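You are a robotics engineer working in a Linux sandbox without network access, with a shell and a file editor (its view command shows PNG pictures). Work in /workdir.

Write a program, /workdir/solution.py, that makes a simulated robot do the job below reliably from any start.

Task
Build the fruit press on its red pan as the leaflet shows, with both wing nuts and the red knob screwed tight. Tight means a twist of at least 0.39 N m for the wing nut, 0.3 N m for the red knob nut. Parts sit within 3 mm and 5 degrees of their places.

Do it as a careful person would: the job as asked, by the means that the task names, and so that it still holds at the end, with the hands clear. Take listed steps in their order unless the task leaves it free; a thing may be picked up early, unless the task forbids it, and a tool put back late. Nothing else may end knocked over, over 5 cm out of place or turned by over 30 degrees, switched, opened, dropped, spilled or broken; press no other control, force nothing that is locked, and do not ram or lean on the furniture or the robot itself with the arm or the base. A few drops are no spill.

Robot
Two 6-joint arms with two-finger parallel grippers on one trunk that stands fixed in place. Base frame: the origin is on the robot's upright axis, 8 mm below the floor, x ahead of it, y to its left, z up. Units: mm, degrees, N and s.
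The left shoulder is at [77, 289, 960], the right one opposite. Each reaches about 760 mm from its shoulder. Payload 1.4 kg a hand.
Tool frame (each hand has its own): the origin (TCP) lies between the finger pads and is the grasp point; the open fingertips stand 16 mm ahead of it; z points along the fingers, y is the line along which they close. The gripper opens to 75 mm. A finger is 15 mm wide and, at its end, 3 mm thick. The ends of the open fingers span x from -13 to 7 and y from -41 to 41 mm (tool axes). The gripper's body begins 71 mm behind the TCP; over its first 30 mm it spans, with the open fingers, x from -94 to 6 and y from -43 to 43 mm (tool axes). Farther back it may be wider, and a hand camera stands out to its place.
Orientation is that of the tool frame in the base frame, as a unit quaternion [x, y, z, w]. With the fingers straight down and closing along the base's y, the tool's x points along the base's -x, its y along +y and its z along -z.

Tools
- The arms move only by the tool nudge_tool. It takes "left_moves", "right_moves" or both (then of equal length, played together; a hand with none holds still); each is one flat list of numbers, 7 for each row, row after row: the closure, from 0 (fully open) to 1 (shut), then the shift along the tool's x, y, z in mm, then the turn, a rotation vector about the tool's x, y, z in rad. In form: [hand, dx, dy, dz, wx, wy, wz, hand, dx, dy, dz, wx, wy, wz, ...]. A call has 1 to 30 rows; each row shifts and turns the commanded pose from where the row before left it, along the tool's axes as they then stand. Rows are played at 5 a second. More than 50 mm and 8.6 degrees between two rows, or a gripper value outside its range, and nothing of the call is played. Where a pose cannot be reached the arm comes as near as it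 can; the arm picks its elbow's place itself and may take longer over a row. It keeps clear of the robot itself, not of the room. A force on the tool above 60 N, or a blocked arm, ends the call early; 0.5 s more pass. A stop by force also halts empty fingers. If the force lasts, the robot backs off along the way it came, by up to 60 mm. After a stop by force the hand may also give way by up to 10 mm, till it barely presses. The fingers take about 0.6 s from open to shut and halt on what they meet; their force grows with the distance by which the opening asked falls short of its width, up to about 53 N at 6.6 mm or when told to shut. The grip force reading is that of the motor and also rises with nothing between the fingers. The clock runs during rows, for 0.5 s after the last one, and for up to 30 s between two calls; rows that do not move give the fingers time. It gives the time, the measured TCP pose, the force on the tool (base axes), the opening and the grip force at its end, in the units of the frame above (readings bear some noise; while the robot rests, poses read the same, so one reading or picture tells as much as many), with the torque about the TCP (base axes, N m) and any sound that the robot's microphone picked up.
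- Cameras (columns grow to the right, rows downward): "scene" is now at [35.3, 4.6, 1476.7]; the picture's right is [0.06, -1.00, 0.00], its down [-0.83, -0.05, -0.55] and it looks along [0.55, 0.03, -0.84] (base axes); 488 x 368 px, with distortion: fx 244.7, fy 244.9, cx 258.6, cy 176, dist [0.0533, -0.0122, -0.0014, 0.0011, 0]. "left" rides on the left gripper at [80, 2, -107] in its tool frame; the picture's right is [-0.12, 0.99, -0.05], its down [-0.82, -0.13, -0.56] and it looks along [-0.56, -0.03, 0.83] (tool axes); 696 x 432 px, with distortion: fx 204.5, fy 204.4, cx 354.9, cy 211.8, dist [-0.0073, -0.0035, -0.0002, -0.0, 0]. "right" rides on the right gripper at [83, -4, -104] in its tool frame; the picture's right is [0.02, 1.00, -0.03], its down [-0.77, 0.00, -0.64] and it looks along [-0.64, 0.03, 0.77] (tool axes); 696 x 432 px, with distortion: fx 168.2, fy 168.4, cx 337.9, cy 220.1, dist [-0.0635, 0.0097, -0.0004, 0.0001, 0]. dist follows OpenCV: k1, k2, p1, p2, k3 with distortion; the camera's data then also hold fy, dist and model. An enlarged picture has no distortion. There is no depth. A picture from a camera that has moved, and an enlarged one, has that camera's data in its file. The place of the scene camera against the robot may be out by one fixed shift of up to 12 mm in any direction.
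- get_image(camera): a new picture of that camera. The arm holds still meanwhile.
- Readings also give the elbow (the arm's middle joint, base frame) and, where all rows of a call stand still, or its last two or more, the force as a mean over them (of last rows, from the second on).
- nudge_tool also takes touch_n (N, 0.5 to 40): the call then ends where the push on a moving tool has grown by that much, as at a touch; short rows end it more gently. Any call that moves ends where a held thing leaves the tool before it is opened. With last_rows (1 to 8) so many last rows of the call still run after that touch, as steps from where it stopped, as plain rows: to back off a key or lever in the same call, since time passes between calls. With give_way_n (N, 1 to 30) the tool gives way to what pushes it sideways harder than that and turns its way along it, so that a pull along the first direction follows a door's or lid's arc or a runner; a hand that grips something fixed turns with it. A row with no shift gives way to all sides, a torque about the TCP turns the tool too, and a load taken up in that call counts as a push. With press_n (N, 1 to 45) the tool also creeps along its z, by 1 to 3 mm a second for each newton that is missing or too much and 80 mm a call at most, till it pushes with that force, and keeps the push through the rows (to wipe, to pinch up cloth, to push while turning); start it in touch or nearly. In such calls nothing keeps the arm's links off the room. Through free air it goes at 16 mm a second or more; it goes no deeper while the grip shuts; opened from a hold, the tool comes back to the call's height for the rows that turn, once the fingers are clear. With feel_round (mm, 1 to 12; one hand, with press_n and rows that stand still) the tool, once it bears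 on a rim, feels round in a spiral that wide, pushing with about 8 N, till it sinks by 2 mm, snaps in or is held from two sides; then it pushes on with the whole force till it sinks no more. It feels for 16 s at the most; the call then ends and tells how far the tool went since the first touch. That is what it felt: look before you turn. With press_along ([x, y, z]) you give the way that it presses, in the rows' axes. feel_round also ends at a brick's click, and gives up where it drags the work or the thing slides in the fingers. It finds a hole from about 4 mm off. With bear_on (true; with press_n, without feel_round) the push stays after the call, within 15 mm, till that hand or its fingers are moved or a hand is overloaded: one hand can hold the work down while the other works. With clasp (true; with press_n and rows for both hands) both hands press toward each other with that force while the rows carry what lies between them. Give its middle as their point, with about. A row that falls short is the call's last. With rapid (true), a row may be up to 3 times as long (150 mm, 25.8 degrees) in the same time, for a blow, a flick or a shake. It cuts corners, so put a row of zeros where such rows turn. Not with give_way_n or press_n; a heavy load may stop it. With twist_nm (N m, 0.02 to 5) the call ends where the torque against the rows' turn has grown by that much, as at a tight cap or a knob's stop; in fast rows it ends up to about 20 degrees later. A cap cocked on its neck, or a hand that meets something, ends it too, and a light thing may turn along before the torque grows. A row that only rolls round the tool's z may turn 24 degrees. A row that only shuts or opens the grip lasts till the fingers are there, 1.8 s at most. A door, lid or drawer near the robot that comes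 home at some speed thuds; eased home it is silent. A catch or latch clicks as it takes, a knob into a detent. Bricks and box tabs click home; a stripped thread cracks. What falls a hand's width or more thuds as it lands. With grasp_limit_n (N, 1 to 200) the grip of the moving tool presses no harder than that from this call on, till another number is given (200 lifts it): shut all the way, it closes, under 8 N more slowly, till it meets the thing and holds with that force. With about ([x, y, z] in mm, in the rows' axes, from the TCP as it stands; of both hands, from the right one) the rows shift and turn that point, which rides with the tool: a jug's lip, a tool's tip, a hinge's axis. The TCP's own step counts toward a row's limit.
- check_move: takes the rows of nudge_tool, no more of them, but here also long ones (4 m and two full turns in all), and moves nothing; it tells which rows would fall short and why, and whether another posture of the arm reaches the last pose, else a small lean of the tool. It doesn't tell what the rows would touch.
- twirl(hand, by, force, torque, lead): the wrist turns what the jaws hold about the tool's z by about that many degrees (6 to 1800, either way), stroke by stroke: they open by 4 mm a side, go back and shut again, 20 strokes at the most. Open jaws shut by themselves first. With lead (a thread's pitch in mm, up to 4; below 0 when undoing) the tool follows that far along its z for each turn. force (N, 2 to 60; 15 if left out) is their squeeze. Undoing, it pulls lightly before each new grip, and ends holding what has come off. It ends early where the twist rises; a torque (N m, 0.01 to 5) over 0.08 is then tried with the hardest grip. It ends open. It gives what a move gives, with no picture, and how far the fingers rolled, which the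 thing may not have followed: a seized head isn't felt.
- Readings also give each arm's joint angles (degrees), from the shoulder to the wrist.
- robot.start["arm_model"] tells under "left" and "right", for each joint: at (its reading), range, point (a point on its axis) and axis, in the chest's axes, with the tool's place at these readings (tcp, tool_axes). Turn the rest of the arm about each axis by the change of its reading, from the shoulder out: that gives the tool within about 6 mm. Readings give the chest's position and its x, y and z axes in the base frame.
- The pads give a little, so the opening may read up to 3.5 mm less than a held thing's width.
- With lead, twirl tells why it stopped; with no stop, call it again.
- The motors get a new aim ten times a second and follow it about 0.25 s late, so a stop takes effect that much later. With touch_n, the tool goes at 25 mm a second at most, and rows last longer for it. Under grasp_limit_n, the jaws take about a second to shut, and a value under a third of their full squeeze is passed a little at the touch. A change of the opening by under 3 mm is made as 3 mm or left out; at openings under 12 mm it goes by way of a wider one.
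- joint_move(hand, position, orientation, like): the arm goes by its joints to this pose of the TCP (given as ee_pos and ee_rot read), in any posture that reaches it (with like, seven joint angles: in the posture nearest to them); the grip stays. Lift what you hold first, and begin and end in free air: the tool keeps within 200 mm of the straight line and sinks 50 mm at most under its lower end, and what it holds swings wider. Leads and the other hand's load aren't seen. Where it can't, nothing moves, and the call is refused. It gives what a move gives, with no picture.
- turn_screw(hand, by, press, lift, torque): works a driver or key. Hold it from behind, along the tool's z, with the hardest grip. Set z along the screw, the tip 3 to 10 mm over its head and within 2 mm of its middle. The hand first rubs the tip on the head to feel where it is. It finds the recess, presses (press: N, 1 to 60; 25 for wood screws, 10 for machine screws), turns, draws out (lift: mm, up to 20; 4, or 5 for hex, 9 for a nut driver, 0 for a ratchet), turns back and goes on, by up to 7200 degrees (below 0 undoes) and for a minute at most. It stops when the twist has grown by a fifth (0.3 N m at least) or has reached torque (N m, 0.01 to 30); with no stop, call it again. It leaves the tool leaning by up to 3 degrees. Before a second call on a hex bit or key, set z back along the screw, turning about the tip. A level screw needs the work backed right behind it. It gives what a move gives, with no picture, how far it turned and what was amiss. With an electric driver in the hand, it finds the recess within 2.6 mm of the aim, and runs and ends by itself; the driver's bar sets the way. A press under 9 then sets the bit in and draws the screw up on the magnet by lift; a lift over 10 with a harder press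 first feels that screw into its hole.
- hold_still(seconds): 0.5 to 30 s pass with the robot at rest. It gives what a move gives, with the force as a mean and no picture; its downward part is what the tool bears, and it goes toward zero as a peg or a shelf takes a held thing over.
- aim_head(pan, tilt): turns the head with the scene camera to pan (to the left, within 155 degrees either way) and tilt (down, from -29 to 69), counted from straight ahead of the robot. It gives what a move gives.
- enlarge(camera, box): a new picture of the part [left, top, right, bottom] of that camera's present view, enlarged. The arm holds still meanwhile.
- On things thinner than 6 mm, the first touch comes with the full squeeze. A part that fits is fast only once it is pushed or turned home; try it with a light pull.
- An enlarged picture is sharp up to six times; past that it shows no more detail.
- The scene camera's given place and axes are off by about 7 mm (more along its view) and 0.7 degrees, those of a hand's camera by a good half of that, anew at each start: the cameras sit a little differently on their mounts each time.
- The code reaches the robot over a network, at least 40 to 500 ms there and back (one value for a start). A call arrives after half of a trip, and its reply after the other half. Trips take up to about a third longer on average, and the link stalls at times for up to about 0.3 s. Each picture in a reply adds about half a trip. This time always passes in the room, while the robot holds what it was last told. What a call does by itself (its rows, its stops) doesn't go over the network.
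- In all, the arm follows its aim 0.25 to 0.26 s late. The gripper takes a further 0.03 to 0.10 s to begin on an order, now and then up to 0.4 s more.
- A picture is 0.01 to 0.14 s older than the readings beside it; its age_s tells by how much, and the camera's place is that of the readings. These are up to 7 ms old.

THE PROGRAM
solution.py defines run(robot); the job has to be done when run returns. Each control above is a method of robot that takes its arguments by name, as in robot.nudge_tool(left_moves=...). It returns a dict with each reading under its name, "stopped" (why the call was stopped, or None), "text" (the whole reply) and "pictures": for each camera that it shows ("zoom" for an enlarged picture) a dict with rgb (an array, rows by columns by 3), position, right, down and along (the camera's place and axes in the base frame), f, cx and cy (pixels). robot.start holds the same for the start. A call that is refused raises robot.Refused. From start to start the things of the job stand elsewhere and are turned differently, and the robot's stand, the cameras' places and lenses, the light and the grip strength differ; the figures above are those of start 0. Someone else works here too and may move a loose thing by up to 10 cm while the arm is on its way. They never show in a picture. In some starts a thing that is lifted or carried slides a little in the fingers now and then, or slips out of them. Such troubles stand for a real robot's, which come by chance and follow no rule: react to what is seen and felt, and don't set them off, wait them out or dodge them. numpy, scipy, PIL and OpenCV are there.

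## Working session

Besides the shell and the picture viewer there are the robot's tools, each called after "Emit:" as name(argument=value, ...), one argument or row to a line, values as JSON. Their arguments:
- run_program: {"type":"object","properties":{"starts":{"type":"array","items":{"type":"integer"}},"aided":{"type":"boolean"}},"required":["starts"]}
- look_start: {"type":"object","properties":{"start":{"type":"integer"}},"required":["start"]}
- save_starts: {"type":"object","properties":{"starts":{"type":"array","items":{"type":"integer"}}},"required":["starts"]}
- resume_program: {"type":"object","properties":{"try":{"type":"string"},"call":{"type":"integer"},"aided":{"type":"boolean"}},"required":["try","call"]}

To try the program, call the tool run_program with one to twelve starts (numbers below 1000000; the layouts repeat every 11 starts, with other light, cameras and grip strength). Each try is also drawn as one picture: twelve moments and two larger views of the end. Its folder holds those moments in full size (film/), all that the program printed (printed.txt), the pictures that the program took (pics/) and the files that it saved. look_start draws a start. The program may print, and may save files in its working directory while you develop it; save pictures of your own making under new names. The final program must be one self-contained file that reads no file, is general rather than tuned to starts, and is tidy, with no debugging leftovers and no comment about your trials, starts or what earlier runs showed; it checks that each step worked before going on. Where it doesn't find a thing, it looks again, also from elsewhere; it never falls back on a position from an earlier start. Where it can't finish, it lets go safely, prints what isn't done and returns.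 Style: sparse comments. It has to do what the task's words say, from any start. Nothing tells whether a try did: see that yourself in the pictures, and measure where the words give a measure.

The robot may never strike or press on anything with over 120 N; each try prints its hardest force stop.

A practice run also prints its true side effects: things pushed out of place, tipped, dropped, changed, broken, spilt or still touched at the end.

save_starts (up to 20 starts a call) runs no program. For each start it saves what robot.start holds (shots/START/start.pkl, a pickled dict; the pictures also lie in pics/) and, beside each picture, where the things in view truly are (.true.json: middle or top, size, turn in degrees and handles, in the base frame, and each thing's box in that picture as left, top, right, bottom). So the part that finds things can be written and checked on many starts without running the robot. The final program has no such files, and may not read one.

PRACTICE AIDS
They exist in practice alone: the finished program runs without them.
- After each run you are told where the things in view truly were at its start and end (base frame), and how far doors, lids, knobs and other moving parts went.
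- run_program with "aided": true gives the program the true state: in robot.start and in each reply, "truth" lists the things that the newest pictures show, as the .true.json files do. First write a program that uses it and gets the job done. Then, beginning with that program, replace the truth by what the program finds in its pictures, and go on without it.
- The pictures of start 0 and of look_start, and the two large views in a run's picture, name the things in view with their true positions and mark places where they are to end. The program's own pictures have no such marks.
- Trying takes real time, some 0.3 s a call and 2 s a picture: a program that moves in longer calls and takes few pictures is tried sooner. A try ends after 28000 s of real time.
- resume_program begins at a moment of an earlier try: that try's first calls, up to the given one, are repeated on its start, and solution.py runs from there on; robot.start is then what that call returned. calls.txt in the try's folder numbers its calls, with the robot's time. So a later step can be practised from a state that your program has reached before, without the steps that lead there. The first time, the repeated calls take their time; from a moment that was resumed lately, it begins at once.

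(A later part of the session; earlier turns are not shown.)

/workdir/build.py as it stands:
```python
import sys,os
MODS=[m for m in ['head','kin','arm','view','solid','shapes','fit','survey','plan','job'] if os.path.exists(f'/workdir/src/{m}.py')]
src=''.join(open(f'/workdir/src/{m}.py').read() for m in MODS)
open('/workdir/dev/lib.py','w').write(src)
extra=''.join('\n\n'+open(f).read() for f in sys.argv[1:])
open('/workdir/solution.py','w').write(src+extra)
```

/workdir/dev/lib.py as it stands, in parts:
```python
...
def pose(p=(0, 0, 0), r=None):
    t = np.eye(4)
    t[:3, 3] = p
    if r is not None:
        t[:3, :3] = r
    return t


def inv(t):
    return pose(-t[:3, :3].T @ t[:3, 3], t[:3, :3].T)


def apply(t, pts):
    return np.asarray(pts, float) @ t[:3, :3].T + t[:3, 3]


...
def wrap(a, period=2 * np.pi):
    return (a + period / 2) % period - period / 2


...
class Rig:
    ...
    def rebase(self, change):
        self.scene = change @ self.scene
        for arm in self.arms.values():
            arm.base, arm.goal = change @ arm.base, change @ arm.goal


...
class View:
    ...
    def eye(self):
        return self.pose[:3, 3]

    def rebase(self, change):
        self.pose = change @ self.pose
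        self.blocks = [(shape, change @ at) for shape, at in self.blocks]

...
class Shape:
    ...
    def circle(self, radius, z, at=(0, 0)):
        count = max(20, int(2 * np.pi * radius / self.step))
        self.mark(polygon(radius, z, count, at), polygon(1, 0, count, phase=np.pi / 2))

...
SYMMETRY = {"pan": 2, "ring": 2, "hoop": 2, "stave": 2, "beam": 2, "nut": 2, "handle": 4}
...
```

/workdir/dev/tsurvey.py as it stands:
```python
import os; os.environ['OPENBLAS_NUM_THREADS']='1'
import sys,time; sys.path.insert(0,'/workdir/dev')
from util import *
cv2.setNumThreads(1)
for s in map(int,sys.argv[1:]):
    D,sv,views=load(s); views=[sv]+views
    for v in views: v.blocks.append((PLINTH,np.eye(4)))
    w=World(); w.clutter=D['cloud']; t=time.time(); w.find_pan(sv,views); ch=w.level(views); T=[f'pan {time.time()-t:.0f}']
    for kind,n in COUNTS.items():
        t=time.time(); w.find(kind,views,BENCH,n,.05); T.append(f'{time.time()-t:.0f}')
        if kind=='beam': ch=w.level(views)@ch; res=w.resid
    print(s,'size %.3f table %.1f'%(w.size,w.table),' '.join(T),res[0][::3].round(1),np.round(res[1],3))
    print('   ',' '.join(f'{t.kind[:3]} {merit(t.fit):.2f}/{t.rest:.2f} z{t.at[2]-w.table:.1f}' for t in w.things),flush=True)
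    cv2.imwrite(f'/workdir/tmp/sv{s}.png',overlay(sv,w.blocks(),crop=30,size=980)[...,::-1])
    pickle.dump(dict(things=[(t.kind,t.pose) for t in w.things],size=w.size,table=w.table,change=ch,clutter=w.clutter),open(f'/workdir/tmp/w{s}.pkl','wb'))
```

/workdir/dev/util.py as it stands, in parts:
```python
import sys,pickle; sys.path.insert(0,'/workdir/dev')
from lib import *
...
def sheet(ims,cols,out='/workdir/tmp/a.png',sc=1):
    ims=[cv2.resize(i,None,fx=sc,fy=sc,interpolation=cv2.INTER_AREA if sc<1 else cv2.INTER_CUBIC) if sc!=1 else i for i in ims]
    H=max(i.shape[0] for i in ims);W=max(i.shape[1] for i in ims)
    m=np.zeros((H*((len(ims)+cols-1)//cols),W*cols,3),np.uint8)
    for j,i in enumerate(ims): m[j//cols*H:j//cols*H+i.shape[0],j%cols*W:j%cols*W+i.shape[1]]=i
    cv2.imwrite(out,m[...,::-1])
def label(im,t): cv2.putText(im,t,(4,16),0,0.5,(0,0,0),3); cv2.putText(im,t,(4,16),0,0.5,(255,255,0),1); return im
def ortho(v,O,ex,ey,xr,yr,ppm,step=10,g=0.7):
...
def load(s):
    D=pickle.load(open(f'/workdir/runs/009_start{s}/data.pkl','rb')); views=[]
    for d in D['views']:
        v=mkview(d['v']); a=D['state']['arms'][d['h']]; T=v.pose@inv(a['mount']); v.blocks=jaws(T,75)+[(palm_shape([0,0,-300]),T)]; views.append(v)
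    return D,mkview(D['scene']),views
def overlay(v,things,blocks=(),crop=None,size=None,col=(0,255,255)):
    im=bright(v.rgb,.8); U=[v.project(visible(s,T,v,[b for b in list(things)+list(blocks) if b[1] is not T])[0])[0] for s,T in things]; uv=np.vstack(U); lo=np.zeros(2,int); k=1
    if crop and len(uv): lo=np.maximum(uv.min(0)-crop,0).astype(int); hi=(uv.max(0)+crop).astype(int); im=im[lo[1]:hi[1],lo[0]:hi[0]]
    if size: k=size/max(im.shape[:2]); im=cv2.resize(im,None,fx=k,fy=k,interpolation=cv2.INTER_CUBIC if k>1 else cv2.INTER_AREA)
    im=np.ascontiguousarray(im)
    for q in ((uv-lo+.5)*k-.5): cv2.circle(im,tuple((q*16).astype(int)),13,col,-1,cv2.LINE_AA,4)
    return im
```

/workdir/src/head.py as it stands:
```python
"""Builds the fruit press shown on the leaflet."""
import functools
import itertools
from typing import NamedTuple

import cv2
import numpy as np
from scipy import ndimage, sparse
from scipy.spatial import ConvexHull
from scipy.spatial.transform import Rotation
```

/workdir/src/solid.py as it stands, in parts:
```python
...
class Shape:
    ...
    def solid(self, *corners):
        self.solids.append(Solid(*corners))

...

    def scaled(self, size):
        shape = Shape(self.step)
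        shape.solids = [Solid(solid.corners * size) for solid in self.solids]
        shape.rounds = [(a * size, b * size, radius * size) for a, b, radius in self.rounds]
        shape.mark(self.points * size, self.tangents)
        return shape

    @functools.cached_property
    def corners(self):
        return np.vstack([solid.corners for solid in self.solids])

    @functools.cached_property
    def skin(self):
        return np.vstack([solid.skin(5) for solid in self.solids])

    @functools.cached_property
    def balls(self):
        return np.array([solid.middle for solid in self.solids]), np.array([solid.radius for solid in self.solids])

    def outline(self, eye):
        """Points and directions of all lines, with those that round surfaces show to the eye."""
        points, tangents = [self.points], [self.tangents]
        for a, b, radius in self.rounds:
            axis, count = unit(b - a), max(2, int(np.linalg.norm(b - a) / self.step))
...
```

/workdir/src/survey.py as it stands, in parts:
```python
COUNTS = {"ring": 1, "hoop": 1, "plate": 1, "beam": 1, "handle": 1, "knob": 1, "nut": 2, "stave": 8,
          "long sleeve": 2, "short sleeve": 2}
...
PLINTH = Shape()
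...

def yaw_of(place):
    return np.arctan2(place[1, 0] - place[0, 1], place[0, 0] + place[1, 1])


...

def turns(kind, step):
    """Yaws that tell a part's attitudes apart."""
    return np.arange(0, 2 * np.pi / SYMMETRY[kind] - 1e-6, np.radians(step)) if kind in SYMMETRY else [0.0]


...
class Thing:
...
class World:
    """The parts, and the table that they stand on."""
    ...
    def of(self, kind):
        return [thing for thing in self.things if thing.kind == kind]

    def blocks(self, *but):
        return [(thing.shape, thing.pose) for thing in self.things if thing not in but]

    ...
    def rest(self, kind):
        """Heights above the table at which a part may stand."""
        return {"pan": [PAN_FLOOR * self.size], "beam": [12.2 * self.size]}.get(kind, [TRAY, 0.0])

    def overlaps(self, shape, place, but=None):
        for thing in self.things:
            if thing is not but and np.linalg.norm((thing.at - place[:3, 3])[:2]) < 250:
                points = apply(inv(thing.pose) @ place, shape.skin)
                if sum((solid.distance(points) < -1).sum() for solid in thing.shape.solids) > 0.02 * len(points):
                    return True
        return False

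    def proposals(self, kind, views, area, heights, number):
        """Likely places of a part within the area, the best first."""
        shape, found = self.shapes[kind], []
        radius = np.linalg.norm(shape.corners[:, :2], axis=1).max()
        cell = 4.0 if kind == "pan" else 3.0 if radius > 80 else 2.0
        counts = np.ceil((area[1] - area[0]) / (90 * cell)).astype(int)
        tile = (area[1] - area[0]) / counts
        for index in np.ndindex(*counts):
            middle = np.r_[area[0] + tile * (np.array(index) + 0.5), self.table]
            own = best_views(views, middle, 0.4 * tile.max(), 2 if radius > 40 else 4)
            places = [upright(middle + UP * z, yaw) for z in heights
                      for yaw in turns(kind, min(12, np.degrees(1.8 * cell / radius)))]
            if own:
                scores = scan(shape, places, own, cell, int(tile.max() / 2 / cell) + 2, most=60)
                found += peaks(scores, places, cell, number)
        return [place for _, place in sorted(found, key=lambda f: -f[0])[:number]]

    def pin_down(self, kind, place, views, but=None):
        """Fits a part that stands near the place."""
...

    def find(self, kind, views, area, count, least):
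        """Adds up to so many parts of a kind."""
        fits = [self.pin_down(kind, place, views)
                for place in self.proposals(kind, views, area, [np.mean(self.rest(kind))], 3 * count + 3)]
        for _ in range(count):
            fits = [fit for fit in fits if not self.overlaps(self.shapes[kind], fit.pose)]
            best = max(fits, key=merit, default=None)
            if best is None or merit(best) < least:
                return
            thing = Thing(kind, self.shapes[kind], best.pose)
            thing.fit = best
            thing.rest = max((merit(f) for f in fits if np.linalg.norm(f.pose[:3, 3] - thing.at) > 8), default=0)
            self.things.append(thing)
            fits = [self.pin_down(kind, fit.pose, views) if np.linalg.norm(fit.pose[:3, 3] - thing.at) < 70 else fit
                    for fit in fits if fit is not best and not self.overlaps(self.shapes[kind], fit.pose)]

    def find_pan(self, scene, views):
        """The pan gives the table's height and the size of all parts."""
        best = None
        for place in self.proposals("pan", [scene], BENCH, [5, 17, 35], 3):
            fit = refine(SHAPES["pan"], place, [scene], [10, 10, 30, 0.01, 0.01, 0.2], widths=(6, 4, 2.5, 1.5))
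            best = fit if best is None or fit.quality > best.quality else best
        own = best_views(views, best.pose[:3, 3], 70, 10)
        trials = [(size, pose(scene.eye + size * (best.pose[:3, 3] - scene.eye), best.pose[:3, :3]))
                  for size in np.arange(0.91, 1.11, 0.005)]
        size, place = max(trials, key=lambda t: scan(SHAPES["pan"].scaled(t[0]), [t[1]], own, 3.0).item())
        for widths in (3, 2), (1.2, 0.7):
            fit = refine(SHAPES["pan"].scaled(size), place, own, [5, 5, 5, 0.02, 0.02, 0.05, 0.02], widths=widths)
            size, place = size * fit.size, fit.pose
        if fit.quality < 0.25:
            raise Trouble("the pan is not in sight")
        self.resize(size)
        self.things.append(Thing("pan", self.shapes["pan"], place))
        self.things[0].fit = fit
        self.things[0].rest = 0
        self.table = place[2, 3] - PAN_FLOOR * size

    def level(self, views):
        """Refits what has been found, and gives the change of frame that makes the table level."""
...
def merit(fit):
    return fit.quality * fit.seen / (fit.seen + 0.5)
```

View /workdir/tmp/sv0.png

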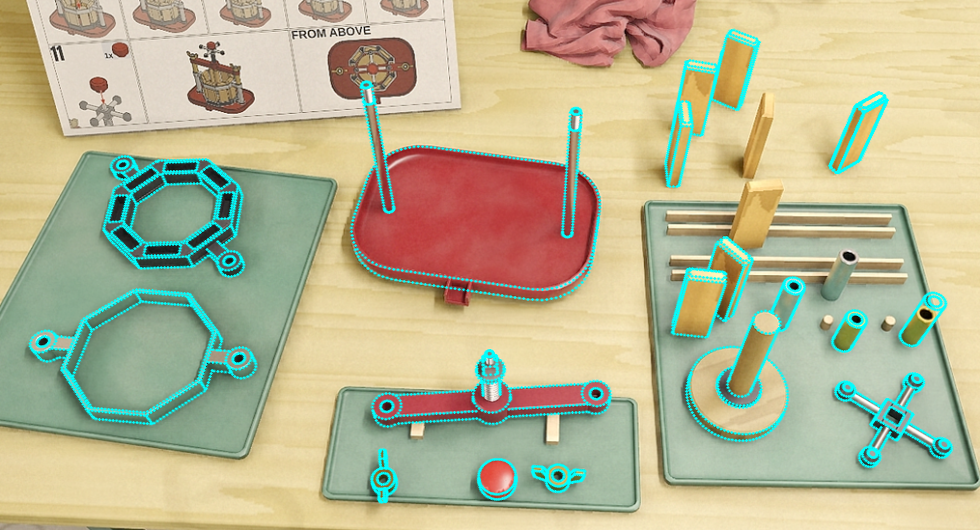

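```bash
cd /workdir && (python3 dev/tsurvey.py 2 3 4 5 6 > tmp/o0.txt 2>&1 &) ; timeout 560 python3 dev/tsurvey.py 7 8 9 10 > tmp/o2.txt 2>&1; sleep 70; cat tmp/o0.txt tmp/o2.txt
```

```text
2 size 1.013 table 730.4 pan 8 10 8 1 8 7 1 8 9 1 1 [ 0.7 -0.1  1.9 -0.6 -3.2] [1.   1.   1.   0.99 1.  ]
    pan 0.63/0.00 z16.8 rin 0.64/0.35 z5.3 hoo 0.57/0.18 z4.0 pla 0.70/0.22 z5.6 bea 0.62/0.19 z14.2 han 0.52/0.12 z4.3 kno 0.74/0.38 z5.3 nut 0.55/0.54 z4.7 nut 0.54/0.26 z4.7 sta 0.64/0.64 z3.7 sta 0.64/0.64 z-0.9 sta 0.64/0.61 z3.9 sta 0.61/0.60 z-0.6 sta 0.66/0.59 z-1.5 sta 0.61/0.59 z-0.7 sta 0.59/0.58 z3.7 sta 0.58/0.45 z4.0 lon 0.62/0.59 z3.9 lon 0.61/0.39 z3.6 sho 0.59/0.58 z5.7 sho 0.58/0.27 z4.9
3 size 1.070 table 723.7 pan 8 10 9 1 9 7 1 9 10 1 1 [ 0.3 -0.4  1.1 -1.8  0. ] [1.   1.   1.   0.99 1.  ]
    pan 0.57/0.00 z18.0 rin 0.59/0.35 z5.4 hoo 0.57/0.27 z4.6 pla 0.68/0.18 z6.3 bea 0.58/0.17 z13.0 han 0.53/0.26 z4.8 kno 0.70/0.18 z5.1 nut 0.52/0.51 z4.4 nut 0.51/0.27 z4.4 sta 0.64/0.60 z0.1 sta 0.62/0.60 z0.1 sta 0.62/0.60 z0.2 sta 0.60/0.54 z0.2 sta 0.60/0.54 z0.1 sta 0.54/0.54 z5.7 sta 0.54/0.54 z5.3 sta 0.54/0.53 z0.0 lon 0.60/0.57 z4.7 lon 0.58/0.40 z4.9 sho 0.59/0.58 z5.5 sho 0.58/0.28 z5.3
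4 size 1.014 table 741.2 pan 7 9 8 1 8 6 1 8 10 1 1 [ 0.6 -0.1  0.9 -0.4 -1. ] [1.   1.   1.   0.99 1.  ]
    pan 0.61/0.00 z16.9 rin 0.62/0.33 z5.3 hoo 0.55/0.22 z4.7 pla 0.61/0.21 z5.4 bea 0.56/0.18 z13.0 han 0.50/0.19 z4.5 kno 0.70/0.25 z4.8 nut 0.56/0.49 z4.0 nut 0.49/0.27 z3.8 sta 0.61/0.60 z-0.5 sta 0.60/0.58 z4.2 sta 0.60/0.57 z4.3 sta 0.57/0.56 z3.6 sta 0.59/0.57 z4.2 sta 0.57/0.55 z3.5 sta 0.55/0.54 z-0.9 sta 0.58/0.55 z0.2 lon 0.57/0.47 z4.6 lon 0.45/0.38 z4.7 sho 0.57/0.55 z3.7 sho 0.55/0.29 z4.6
5 size 1.049 table 726.3 pan 8 9 8 1 8 7 1 9 9 1 1 [ 0.7  0.1  1.8 -0.8 -1.3] [1.   1.   1.   0.99 1.  ]
    pan 0.66/0.00 z17.4 rin 0.64/0.38 z5.2 hoo 0.61/0.19 z4.1 pla 0.68/0.17 z5.7 bea 0.62/0.19 z13.6 han 0.54/0.27 z3.8 kno 0.77/0.00 z5.0 nut 0.53/0.52 z4.0 nut 0.52/0.30 z4.2 sta 0.64/0.62 z-1.3 sta 0.62/0.62 z-0.6 sta 0.62/0.61 z4.4 sta 0.61/0.61 z-1.3 sta 0.61/0.61 z-1.3 sta 0.61/0.57 z3.2 sta 0.60/0.57 z4.2 sta 0.57/0.56 z-1.3 lon 0.56/0.53 z3.7 lon 0.53/0.36 z-1.2 sho 0.56/0.53 z4.5 sho 0.54/0.24 z4.1
6 size 1.061 table 744.2 pan 8 10 8 1 7 7 1 9 8 1 1 [ 1.3 -0.3  0.6 -0.9 -0.1] [1.   1.   1.   0.99 1.  ]
    pan 0.59/0.00 z17.2 rin 0.57/0.29 z5.4 hoo 0.52/0.00 z4.9 pla 0.69/0.20 z5.7 bea 0.59/0.16 z13.0 han 0.48/0.21 z4.9 kno 0.71/0.29 z4.7 nut 0.54/0.50 z3.7 nut 0.50/0.17 z4.7 sta 0.59/0.58 z-1.1 sta 0.63/0.56 z-1.2 sta 0.56/0.56 z-0.9 sta 0.59/0.56 z-1.1 sta 0.56/0.55 z4.4 sta 0.55/0.54 z3.9 sta 0.54/0.53 z4.3 sta 0.53/0.44 z3.9 lon 0.54/0.50 z4.0 lon 0.51/0.40 z4.2 sho 0.60/0.53 z4.0 sho 0.53/0.31 z0.1
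7 size 1.013 table 745.5 pan 8 10 8 1 8 7 1 8 11 2 1 [ 0.4 -0.   0.5 -2.1 -0.4] [1.   1.   1.   0.99 1.  ]
    pan 0.60/0.00 z16.9 rin 0.58/0.37 z5.2 hoo 0.56/0.15 z4.9 pla 0.67/0.18 z6.4 bea 0.60/0.32 z12.6 han 0.52/0.22 z5.4 kno 0.74/0.30 z5.1 nut 0.56/0.53 z4.4 nut 0.53/0.25 z4.3 sta 0.66/0.63 z5.2 sta 0.63/0.62 z-1.0 sta 0.62/0.62 z0.6 sta 0.62/0.58 z-0.4 sta 0.61/0.58 z-0.4 sta 0.61/0.58 z-0.4 sta 0.58/0.56 z5.5 sta 0.59/0.56 z5.5 lon 0.55/0.48 z5.3 lon 0.55/0.49 z5.3 sho 0.59/0.57 z4.8 sho 0.57/0.55 z5.5
8 size 1.046 table 746.5 pan 8 10 8 1 9 7 1 9 10 1 1 [ 1.  -0.2  0.6 -0.6 -0.4] [1.   1.   1.   0.99 1.  ]
    pan 0.60/0.00 z17.2 rin 0.61/0.35 z5.3 hoo 0.56/0.21 z4.9 pla 0.67/0.21 z5.6 bea 0.60/0.33 z13.0 han 0.53/0.27 z4.3 kno 0.74/0.32 z4.8 nut 0.57/0.53 z4.7 nut 0.53/0.28 z4.2 sta 0.61/0.61 z-1.0 sta 0.61/0.61 z-1.0 sta 0.61/0.56 z-0.6 sta 0.56/0.55 z-0.8 sta 0.55/0.52 z5.1 sta 0.55/0.52 z5.0 sta 0.55/0.52 z5.0 sta 0.55/0.52 z5.0 lon 0.59/0.57 z4.2 lon 0.57/0.44 z4.3 sho 0.59/0.58 z4.7 sho 0.58/0.26 z3.9
9 size 0.994 table 750.3 pan 8 9 8 1 7 7 1 9 10 1 1 [ 0.5  0.   0.4 -0.4 -1.8] [1.   1.   1.   0.99 1.  ]
    pan 0.64/0.00 z16.6 rin 0.63/0.40 z5.2 hoo 0.57/0.17 z4.9 pla 0.65/0.15 z5.5 bea 0.63/0.15 z13.2 han 0.55/0.30 z4.0 kno 0.74/0.35 z5.3 nut 0.59/0.56 z3.9 nut 0.56/0.35 z3.5 sta 0.65/0.64 z-1.0 sta 0.64/0.63 z-0.3 sta 0.63/0.61 z4.0 sta 0.61/0.59 z-0.4 sta 0.59/0.57 z5.0 sta 0.59/0.57 z4.8 sta 0.57/0.56 z4.1 sta 0.58/0.56 z3.5 lon 0.58/0.54 z4.3 lon 0.55/0.45 z4.4 sho 0.62/0.62 z4.4 sho 0.62/0.25 z4.8
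10 size 1.004 table 750.3 pan 8 9 8 1 7 7 1 9 10 1 1 [ 2.7 -0.   0.4 -0.3 -2.1] [1.   1.   1.   0.99 1.  ]
    pan 0.55/0.00 z15.5 rin 0.57/0.33 z5.2 hoo 0.54/0.16 z4.9 pla 0.63/0.15 z5.4 bea 0.59/0.29 z13.6 han 0.52/0.20 z3.9 kno 0.68/0.28 z4.5 nut 0.57/0.52 z4.4 nut 0.56/0.52 z4.5 sta 0.64/0.60 z-0.5 sta 0.65/0.60 z-0.5 sta 0.65/0.60 z-0.5 sta 0.60/0.59 z-0.0 sta 0.60/0.59 z-0.1 sta 0.59/0.58 z-0.1 sta 0.58/0.53 z-0.1 sta 0.53/0.53 z4.2 lon 0.57/0.55 z4.0 lon 0.55/0.43 z3.9 sho 0.60/0.57 z5.0 sho 0.57/0.23 z4.6
```

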